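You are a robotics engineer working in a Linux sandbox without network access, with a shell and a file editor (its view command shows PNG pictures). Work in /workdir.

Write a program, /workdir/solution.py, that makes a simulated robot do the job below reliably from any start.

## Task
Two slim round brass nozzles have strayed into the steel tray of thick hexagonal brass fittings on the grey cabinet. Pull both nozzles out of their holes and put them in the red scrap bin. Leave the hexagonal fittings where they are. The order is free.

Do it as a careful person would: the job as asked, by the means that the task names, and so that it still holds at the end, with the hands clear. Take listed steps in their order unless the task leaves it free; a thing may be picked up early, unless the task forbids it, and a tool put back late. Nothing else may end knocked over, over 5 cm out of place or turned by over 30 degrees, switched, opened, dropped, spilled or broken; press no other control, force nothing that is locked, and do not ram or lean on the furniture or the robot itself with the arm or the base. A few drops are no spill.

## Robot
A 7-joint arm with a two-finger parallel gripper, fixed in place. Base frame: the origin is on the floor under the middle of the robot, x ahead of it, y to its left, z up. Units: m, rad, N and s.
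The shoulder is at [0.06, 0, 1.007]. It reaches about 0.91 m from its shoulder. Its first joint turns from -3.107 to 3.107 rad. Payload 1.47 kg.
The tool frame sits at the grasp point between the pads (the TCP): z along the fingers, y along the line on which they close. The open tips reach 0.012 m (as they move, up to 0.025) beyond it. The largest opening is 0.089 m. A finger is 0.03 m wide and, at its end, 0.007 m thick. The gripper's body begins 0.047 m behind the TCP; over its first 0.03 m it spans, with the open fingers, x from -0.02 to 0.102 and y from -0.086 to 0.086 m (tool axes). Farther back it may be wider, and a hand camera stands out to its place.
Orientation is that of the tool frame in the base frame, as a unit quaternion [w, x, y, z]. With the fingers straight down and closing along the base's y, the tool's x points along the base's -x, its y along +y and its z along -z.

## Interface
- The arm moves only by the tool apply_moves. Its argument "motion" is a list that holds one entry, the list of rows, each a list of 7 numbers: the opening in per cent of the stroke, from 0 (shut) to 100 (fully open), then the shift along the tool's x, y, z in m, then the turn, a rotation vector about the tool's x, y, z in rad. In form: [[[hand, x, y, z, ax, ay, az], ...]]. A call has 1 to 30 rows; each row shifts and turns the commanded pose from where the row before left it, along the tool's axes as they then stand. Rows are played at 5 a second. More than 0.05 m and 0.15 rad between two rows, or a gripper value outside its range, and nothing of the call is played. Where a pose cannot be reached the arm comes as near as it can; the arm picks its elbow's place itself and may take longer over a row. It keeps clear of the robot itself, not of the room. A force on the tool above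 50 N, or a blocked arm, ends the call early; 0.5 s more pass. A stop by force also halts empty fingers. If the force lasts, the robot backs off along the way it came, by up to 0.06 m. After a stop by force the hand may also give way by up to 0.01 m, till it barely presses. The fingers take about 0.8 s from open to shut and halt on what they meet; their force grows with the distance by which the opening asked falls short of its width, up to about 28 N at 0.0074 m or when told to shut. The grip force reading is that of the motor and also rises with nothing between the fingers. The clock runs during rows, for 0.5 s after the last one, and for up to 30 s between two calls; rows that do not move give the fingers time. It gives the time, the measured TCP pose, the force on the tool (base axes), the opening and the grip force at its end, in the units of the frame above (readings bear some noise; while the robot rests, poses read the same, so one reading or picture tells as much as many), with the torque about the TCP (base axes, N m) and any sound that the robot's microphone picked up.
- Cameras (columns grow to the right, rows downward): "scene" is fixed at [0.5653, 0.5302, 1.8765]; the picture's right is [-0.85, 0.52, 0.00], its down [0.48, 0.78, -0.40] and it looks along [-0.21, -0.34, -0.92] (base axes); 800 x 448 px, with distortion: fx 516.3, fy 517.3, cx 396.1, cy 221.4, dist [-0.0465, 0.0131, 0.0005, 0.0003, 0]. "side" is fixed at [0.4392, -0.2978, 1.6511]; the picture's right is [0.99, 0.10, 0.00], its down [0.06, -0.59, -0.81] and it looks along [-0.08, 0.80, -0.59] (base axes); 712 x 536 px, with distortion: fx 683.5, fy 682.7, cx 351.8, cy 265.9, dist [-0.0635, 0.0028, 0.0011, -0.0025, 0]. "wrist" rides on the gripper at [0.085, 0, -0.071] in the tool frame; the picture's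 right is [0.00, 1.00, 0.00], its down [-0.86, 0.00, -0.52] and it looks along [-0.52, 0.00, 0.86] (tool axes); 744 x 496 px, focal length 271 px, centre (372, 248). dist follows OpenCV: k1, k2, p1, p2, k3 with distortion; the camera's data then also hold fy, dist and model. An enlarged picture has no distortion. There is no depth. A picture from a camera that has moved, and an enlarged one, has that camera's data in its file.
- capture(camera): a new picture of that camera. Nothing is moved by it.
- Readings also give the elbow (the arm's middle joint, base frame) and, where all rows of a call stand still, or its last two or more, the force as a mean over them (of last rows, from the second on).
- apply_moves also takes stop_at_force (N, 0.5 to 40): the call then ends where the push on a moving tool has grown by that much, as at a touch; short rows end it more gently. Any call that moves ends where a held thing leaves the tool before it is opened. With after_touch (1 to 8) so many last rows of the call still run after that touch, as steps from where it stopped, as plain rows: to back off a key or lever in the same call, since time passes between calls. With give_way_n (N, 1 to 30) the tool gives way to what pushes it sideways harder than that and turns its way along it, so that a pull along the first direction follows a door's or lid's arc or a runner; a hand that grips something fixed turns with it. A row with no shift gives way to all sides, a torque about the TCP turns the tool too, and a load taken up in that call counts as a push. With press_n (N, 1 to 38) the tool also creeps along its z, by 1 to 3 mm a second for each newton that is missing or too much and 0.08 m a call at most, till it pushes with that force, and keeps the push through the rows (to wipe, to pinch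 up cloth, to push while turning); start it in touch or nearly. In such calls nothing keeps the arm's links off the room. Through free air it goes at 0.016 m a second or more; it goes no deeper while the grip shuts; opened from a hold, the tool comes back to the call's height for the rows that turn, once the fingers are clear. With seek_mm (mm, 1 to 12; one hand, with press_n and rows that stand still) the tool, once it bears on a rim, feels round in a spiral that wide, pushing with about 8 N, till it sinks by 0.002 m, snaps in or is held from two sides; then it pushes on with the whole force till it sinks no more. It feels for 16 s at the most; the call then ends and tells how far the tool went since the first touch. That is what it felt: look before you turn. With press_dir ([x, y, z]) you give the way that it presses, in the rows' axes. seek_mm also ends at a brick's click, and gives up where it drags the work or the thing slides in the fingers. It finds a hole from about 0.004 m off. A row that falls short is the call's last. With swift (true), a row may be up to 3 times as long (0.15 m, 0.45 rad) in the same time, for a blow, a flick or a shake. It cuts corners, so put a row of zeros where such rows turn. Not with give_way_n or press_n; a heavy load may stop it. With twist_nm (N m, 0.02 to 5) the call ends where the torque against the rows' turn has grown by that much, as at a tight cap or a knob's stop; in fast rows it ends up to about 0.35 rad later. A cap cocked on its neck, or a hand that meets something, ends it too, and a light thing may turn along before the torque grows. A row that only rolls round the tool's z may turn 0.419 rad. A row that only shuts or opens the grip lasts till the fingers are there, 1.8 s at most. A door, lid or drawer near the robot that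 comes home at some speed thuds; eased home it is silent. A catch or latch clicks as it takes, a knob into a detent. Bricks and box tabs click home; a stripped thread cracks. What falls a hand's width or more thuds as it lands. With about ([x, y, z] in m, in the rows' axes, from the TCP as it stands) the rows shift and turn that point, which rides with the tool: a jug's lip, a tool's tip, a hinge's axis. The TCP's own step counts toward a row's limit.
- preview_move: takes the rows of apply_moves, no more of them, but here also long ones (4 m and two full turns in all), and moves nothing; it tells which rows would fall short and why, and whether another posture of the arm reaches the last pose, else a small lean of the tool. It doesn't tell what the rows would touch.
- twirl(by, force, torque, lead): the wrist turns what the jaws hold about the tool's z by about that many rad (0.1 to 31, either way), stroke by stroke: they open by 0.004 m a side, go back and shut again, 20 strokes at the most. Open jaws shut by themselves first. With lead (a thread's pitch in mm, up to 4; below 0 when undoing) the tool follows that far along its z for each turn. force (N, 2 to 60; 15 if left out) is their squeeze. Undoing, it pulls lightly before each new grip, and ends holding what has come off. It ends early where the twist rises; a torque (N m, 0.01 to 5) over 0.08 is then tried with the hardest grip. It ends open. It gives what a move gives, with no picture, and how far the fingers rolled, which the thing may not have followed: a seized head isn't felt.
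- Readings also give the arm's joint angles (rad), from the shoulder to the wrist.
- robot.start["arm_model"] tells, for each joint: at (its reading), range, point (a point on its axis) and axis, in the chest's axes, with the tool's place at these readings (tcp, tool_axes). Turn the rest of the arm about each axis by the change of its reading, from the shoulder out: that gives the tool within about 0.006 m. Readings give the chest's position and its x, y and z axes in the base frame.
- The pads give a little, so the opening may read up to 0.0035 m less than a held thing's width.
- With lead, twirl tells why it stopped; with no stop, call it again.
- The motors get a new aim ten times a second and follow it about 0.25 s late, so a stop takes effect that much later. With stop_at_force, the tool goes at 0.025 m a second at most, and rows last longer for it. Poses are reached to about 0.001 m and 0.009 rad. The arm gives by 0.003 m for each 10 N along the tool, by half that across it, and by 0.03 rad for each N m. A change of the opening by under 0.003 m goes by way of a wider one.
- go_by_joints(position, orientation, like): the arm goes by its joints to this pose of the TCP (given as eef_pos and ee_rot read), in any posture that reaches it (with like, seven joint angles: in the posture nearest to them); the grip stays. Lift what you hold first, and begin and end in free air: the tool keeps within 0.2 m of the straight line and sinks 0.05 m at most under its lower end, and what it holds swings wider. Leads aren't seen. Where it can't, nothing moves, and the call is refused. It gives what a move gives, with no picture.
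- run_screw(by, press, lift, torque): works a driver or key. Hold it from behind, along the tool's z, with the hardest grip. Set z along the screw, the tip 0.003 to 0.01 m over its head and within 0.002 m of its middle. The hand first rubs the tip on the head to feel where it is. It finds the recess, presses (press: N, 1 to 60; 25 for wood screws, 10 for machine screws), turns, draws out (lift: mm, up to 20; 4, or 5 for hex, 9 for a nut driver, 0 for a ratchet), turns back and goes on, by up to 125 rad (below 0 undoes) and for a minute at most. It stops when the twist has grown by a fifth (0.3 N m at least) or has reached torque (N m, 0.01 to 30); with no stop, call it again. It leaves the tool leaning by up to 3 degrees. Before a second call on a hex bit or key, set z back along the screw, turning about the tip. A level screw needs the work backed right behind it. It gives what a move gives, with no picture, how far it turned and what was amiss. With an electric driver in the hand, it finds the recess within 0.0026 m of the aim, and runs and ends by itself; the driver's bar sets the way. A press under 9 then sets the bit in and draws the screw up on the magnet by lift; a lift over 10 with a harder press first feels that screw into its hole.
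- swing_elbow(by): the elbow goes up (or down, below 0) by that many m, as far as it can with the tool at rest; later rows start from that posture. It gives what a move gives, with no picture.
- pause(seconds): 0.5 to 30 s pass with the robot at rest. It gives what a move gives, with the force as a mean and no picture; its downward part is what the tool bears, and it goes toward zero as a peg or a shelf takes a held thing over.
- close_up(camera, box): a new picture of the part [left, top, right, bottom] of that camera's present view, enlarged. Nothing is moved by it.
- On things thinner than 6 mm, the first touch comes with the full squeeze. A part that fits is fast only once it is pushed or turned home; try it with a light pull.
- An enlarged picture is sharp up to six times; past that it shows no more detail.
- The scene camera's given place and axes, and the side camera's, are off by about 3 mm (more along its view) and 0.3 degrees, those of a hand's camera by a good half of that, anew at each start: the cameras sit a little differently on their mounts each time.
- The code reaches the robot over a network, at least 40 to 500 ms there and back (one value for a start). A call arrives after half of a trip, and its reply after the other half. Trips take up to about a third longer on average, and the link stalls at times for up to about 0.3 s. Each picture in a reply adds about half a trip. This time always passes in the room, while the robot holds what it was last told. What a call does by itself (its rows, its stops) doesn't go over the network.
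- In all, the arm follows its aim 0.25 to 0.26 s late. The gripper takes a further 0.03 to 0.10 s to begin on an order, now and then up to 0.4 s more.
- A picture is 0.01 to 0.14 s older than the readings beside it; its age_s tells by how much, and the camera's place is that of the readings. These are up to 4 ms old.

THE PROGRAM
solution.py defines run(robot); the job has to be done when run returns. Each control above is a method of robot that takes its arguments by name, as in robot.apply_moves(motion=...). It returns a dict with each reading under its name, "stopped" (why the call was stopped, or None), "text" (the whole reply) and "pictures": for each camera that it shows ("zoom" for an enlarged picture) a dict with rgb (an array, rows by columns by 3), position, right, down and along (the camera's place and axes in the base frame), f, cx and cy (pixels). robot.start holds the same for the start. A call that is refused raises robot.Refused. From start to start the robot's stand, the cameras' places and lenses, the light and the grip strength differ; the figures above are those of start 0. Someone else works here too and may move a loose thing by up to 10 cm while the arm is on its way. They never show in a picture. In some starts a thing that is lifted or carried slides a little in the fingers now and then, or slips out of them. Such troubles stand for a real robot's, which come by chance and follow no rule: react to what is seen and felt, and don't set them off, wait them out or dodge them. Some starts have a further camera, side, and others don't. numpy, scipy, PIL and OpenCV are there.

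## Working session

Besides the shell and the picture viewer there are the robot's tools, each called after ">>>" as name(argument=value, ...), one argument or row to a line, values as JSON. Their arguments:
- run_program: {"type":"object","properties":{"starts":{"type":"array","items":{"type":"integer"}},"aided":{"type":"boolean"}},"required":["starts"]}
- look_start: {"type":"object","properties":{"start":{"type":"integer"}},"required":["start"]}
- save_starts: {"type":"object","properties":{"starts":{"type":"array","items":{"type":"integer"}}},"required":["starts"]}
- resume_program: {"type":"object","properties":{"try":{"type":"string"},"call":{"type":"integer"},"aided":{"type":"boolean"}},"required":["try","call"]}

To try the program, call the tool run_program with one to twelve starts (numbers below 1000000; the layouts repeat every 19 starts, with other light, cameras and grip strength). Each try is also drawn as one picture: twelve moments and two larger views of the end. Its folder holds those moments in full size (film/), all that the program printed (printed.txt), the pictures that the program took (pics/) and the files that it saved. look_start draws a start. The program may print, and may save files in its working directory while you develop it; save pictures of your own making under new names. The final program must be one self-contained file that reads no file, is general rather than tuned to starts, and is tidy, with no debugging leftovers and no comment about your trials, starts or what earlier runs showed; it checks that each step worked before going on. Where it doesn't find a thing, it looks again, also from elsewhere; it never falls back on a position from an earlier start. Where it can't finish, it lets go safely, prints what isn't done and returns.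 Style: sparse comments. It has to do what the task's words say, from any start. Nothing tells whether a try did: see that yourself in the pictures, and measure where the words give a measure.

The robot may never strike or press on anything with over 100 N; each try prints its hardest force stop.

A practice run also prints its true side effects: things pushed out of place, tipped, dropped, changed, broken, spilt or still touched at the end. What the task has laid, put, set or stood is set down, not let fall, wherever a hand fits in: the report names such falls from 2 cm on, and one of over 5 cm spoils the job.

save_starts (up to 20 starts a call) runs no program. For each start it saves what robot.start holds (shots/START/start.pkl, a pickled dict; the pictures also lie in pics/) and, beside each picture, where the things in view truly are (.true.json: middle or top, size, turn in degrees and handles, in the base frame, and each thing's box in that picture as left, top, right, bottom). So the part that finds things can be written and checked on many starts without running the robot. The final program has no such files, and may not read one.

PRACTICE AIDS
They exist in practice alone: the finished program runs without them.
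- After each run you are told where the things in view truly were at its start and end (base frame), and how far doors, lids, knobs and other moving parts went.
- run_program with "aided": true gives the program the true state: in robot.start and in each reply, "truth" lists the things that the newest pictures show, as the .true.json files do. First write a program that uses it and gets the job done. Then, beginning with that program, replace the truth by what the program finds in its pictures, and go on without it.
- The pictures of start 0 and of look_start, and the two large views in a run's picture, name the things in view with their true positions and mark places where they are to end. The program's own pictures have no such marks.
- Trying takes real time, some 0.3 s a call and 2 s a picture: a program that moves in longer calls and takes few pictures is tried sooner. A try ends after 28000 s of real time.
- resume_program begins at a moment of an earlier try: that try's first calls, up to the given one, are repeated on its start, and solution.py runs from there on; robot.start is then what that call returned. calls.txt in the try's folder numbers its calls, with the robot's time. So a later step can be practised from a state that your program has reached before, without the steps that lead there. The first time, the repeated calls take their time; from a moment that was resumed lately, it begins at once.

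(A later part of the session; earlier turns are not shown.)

>>> run_program(
  starts=[31001,42113,53227,64331,75449,86557,97663,108779,219881,320993,431107,542219],
  aided=false,
)

```text
start 31001: the program ran to its end; ended at 158 s after 73 calls; force stops 0; side effects: none; picture: runs/042_start31001/film.png
truly, at the start (base frame, m): brass nozzle middle [0.496, 0.501, 0.979], turned -135.0 degrees; scrap bin middle [0.578, 0.338, 1.028], turned -45.0 degrees; brass nozzle middle [0.418, 0.422, 0.979], turned -135.0 degrees
truly, at the end (base frame, m): brass nozzle middle [0.602, 0.363, 0.995], turned -135.0 degrees; scrap bin middle [0.578, 0.338, 1.028], turned -45.0 degrees; brass nozzle middle [0.56, 0.319, 0.995], turned -135.0 degrees
Both nozzles are in the scrap bin.

start 42113: the program ran to its end; ended at 136 s after 65 calls; force stops 0; side effects: none; picture: runs/042_start42113/film.png
truly, at the start (base frame, m): brass nozzle middle [0.496, 0.501, 0.979], turned -135.0 degrees; scrap bin middle [0.578, 0.338, 1.028], turned -45.0 degrees; brass nozzle middle [0.418, 0.422, 0.979], turned -135.0 degrees
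truly, at the end (base frame, m): brass nozzle middle [0.603, 0.363, 0.995], turned -135.0 degrees; scrap bin middle [0.578, 0.338, 1.028], turned -45.0 degrees; brass nozzle middle [0.56, 0.32, 0.995], turned -137.0 degrees
Both nozzles are in the scrap bin.

start 53227: the program ran to its end; ended at 149 s after 76 calls; force stops 0; side effects: none; picture: runs/042_start53227/film.png
truly, at the start (base frame, m): brass nozzle middle [0.461, 0.465, 0.979], turned -135.0 degrees; scrap bin middle [0.543, 0.303, 1.028], turned -45.0 degrees; brass nozzle middle [0.383, 0.387, 0.979], turned -135.0 degrees; reject lid switch plunger middle [0.76, 0.04, 0.987], slid to -0.0 (shut 0.0, open 0.008)
truly, at the end (base frame, m): brass nozzle middle [0.552, 0.298, 0.981], turned 131.0 degrees; scrap bin middle [0.543, 0.303, 1.028], turned -45.0 degrees; brass nozzle middle [0.52, 0.279, 0.995], turned -138.0 degrees
truly, parts that move: reject lid switch plunger slides from 0 (shut) to 8 (open) mm: -0 at the start, -0 to -0 on the way, -0 at the end
Both nozzles are in the scrap bin.

start 64331: the program ran to its end; ended at 233 s after 118 calls; force stops 0; side effects: none; picture: runs/042_start64331/film.png
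truly, at the start (base frame, m): brass nozzle middle [0.567, 0.501, 0.979], turned -135.0 degrees; scrap bin middle [0.649, 0.338, 1.028], turned -45.0 degrees; brass nozzle middle [0.489, 0.422, 0.979], turned -135.0 degrees
truly, at the end (base frame, m): brass nozzle middle [0.668, 0.358, 0.995], turned -129.0 degrees; scrap bin middle [0.649, 0.338, 1.028], turned -45.0 degrees; brass nozzle middle [0.629, 0.318, 0.981], turned -21.0 degrees
Setback: the nozzle slipped out of the fingers
Setback: the nozzle slipped out of the fingers
Both nozzles are in the scrap bin.

start 75449: the program ran to its end; ended at 158 s after 73 calls; force stops 0; side effects: none; picture: runs/042_start75449/film.png
truly, at the start (base frame, m): brass nozzle middle [0.461, 0.465, 0.979], turned -135.0 degrees; scrap bin middle [0.543, 0.303, 1.028], turned -45.0 degrees; brass nozzle middle [0.383, 0.387, 0.979], turned -135.0 degrees
truly, at the end (base frame, m): brass nozzle middle [0.53, 0.312, 0.981], turned -57.0 degrees; scrap bin middle [0.543, 0.303, 1.028], turned -45.0 degrees; brass nozzle middle [0.516, 0.275, 0.995], turned -128.0 degrees
Both nozzles are in the scrap bin.

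start 86557: the program ran to its end; ended at 160 s after 76 calls; force stops 0; side effects: none; picture: runs/042_start86557/film.png
truly, at the start (base frame, m): brass nozzle middle [0.496, 0.501, 0.979], turned -135.0 degrees; scrap bin middle [0.578, 0.338, 1.028], turned -45.0 degrees; brass nozzle middle [0.418, 0.422, 0.979], turned -135.0 degrees
truly, at the end (base frame, m): brass nozzle middle [0.579, 0.339, 0.995], turned -135.0 degrees; scrap bin middle [0.578, 0.338, 1.028], turned -45.0 degrees; brass nozzle middle [0.544, 0.306, 0.995], turned -135.0 degrees
Both nozzles are in the scrap bin.

start 97663: the program ran to its end; ended at 152 s after 69 calls; force stops 0; side effects: none; picture: runs/042_start97663/film.png
truly, at the start (base frame, m): brass nozzle middle [0.461, 0.536, 0.979], turned -135.0 degrees; scrap bin middle [0.543, 0.373, 1.028], turned -45.0 degrees; brass nozzle middle [0.382, 0.458, 0.979], turned -135.0 degrees
truly, at the end (base frame, m): brass nozzle middle [0.566, 0.396, 0.995], turned -135.0 degrees; scrap bin middle [0.543, 0.373, 1.028], turned -45.0 degrees; brass nozzle middle [0.525, 0.355, 0.995], turned -135.0 degrees
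Both nozzles are in the scrap bin.

start 108779: the program ran to its end; ended at 297 s after 138 calls; force stops 0; side effects: none; picture: runs/042_start108779/film.png
truly, at the start (base frame, m): brass nozzle middle [0.461, 0.465, 0.979], turned -135.0 degrees; scrap bin middle [0.543, 0.303, 1.028], turned -45.0 degrees; brass nozzle middle [0.383, 0.387, 0.979], turned -135.0 degrees; reject lid switch plunger middle [0.76, 0.04, 0.987], slid to -0.0 (shut 0.0, open 0.008)
truly, at the end (base frame, m): brass nozzle middle [0.541, 0.303, 0.981], turned -43.0 degrees; scrap bin middle [0.543, 0.303, 1.028], turned -45.0 degrees; brass nozzle middle [0.515, 0.275, 0.995], turned -133.0 degrees
truly, parts that move: reject lid switch plunger slides from 0 (shut) to 8 (open) mm: -0 at the start, -0 to -0 on the way, -0 at the end
Setback: the nozzle slipped out of the fingers
Setback: the nozzle slipped out of the fingers
Setback: the nozzle slipped out of the fingers
Both nozzles are in the scrap bin.

start 219881: the program ran to its end; ended at 161 s after 74 calls; force stops 0; side effects: none; picture: runs/042_start219881/film.png
truly, at the start (base frame, m): brass nozzle middle [0.567, 0.501, 0.979], turned -135.0 degrees; scrap bin middle [0.649, 0.338, 1.028], turned -45.0 degrees; brass nozzle middle [0.489, 0.422, 0.979], turned -135.0 degrees
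truly, at the end (base frame, m): brass nozzle middle [0.637, 0.325, 0.995], turned -135.0 degrees; scrap bin middle [0.649, 0.338, 1.028], turned -45.0 degrees; brass nozzle middle [0.6, 0.291, 0.981], turned 31.0 degrees
Both nozzles are in the scrap bin.

start 320993: the program ran to its end; ended at 156 s after 71 calls; force stops 0; side effects: none; picture: runs/042_start320993/film.png
truly, at the start (base frame, m): brass nozzle middle [0.461, 0.536, 0.979], turned -135.0 degrees; scrap bin middle [0.543, 0.373, 1.028], turned -45.0 degrees; brass nozzle middle [0.382, 0.458, 0.979], turned -135.0 degrees
truly, at the end (base frame, m): brass nozzle middle [0.567, 0.397, 0.995], turned -145.0 degrees; scrap bin middle [0.543, 0.373, 1.028], turned -45.0 degrees; brass nozzle middle [0.525, 0.355, 0.995], turned -145.0 degrees
Both nozzles are in the scrap bin.

start 431107: the program ran to its end; ended at 203 s after 95 calls; force stops 0; side effects: none; picture: runs/042_start431107/film.png
truly, at the start (base frame, m): brass nozzle middle [0.567, 0.501, 0.979], turned -135.0 degrees; scrap bin middle [0.649, 0.338, 1.028], turned -45.0 degrees; brass nozzle middle [0.489, 0.422, 0.979], turned -135.0 degrees
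truly, at the end (base frame, m): brass nozzle middle [0.672, 0.36, 0.981], turned 135.0 degrees; scrap bin middle [0.649, 0.338, 1.028], turned -45.0 degrees; brass nozzle middle [0.595, 0.292, 0.981], turned -25.0 degrees
Setback: the nozzle slipped out of the fingers
Both nozzles are in the scrap bin.

start 542219: the program ran to its end; ended at 141 s after 70 calls; force stops 0; side effects: none; picture: runs/042_start542219/film.png
truly, at the start (base frame, m): brass nozzle middle [0.567, 0.501, 0.979], turned -135.0 degrees; scrap bin middle [0.649, 0.338, 1.028], turned -45.0 degrees; brass nozzle middle [0.489, 0.422, 0.979], turned -135.0 degrees
truly, at the end (base frame, m): brass nozzle middle [0.675, 0.363, 0.995], turned -144.0 degrees; scrap bin middle [0.649, 0.338, 1.028], turned -45.0 degrees; brass nozzle middle [0.609, 0.288, 0.981], turned 111.0 degrees
Both nozzles are in the scrap bin.
```

```bash
cd /workdir; python - <<'P'
import glob,cv2,numpy as np
ims=[]
for d in sorted(glob.glob('runs/042_start*'),key=lambda d:int(d.split('start')[1])):
    im=cv2.imread(d+'/film.png'); h,w=im.shape[:2]
    im=cv2.resize(im[600:1000,0:640],(512,320),interpolation=cv2.INTER_AREA)
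    cv2.putText(im,d.split('start')[1],(4,18),0,0.6,(0,255,255),2); ims.append(im)
cv2.imwrite('dev/m_042_end.png',np.vstack([np.hstack(ims[i:i+3]) for i in range(0,12,3)]))
ims=[]
for d in sorted(glob.glob('runs/042_start*'),key=lambda d:int(d.split('start')[1])):
    f=sorted(glob.glob(d+'/pics/*_wrist.png'))[-3]
    im=cv2.imread(f); h,w=im.shape[:2]
    im=cv2.resize(im[:int(h*.8),int(w*.1):int(w*.9)],(480,320),interpolation=cv2.INTER_AREA)
    cv2.putText(im,d.split('start')[1],(4,18),0,0.6,(0,255,255),2); ims.append(im)
cv2.imwrite('dev/m_042_last.png',np.vstack([np.hstack(ims[i:i+3]) for i in range(0,12,3)]))
P
md5sum solution.py runs/042_start31001/solution.py
```

```text
e44d6752e16fa49af27f55dbf6b04106  solution.py
e44d6752e16fa49af27f55dbf6b04106  runs/042_start31001/solution.py
```

View /workdir/dev/m_042_end.png

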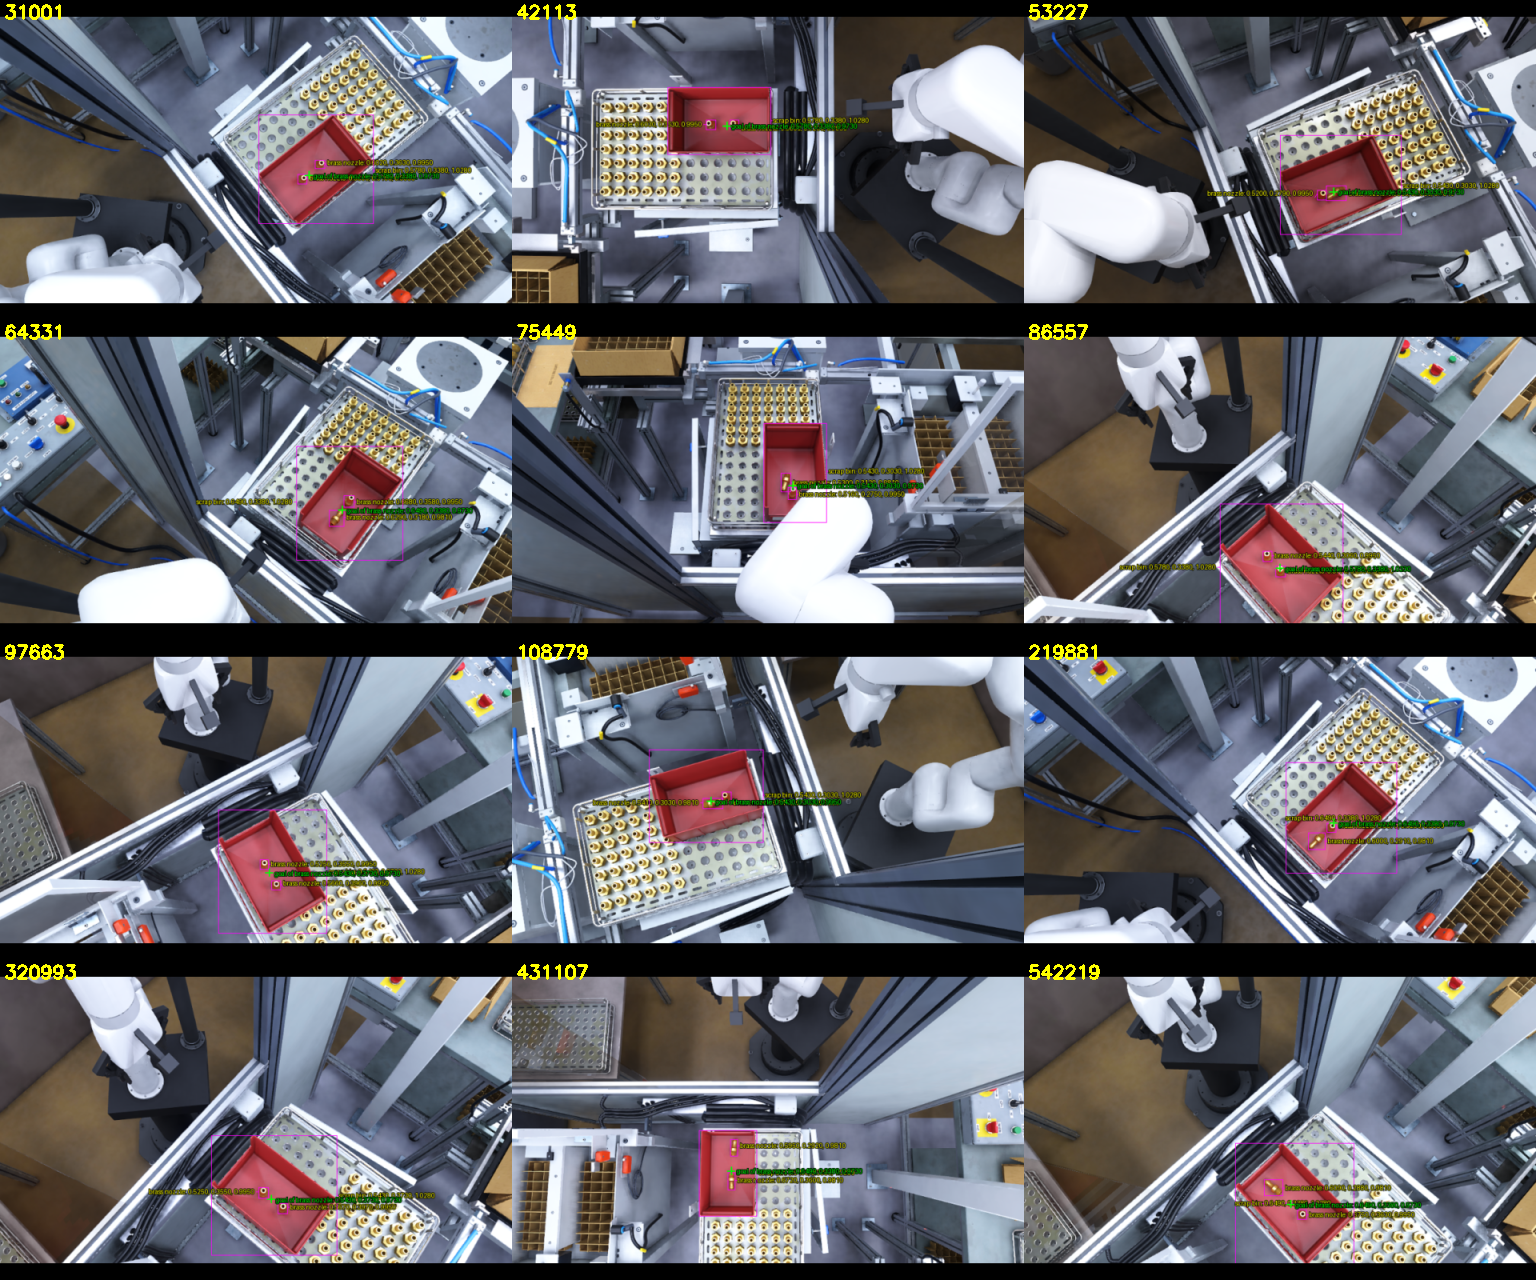

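View /workdir/dev/m_042_last.png

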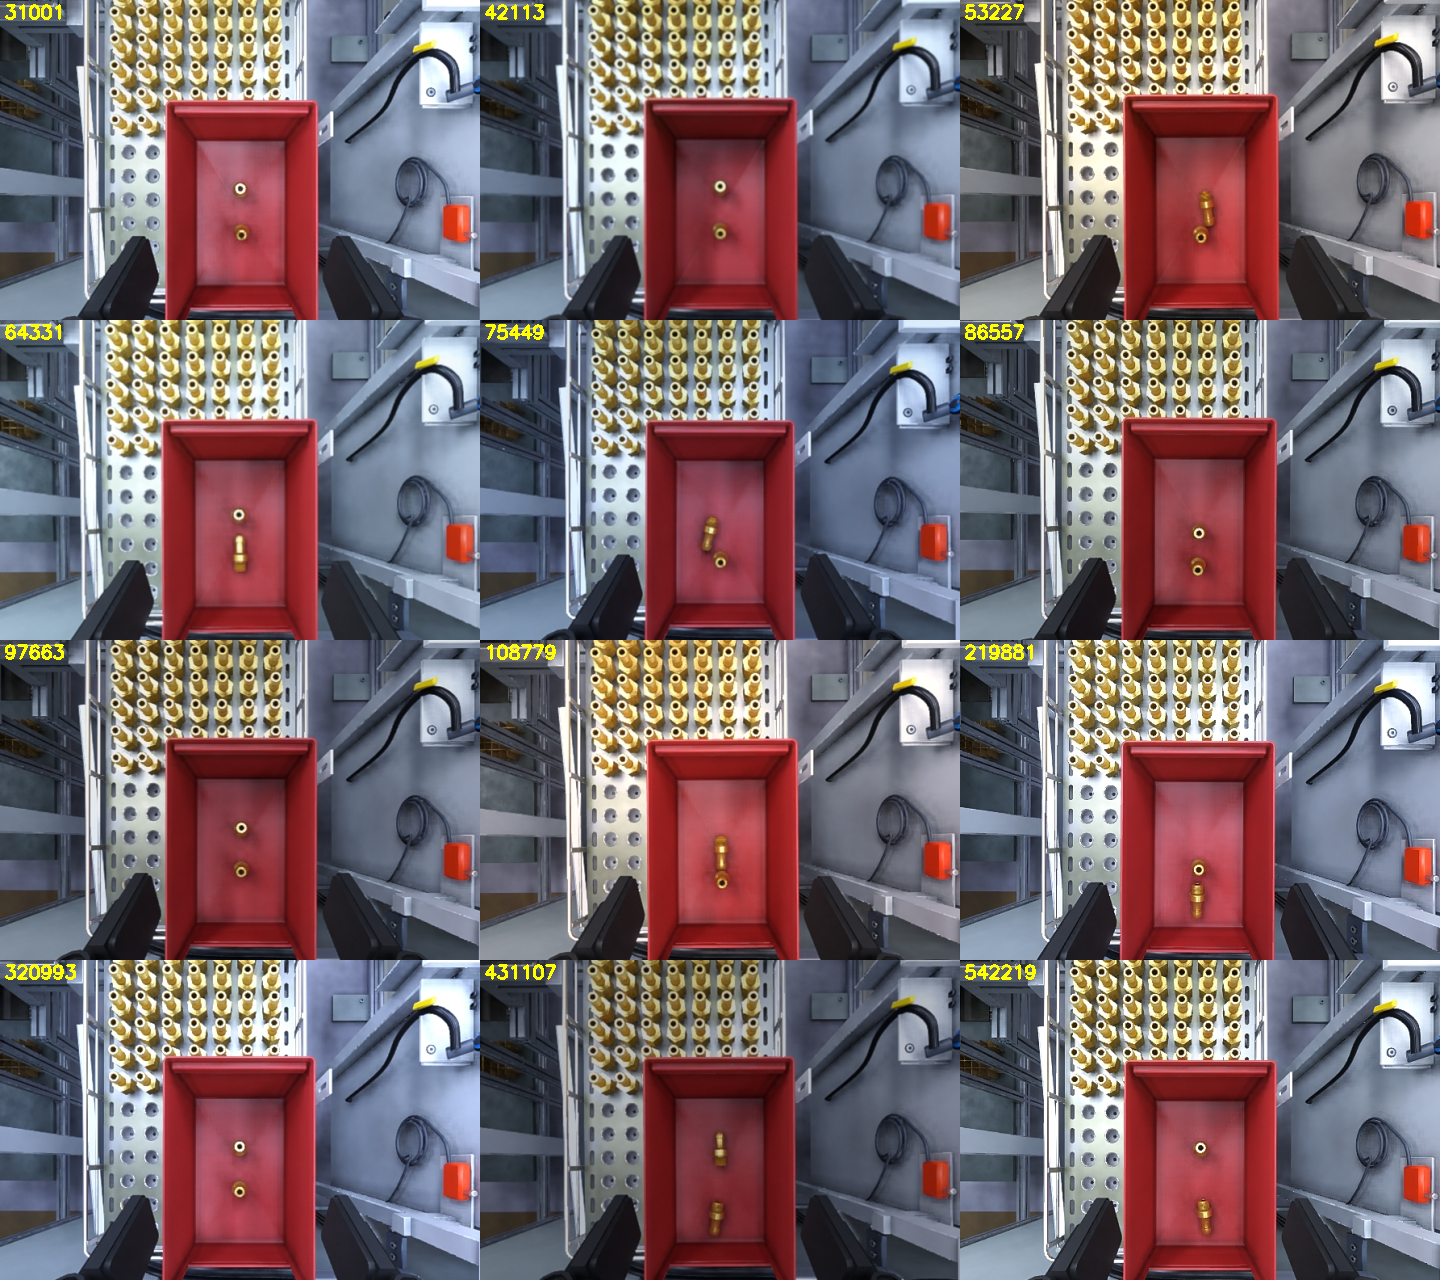

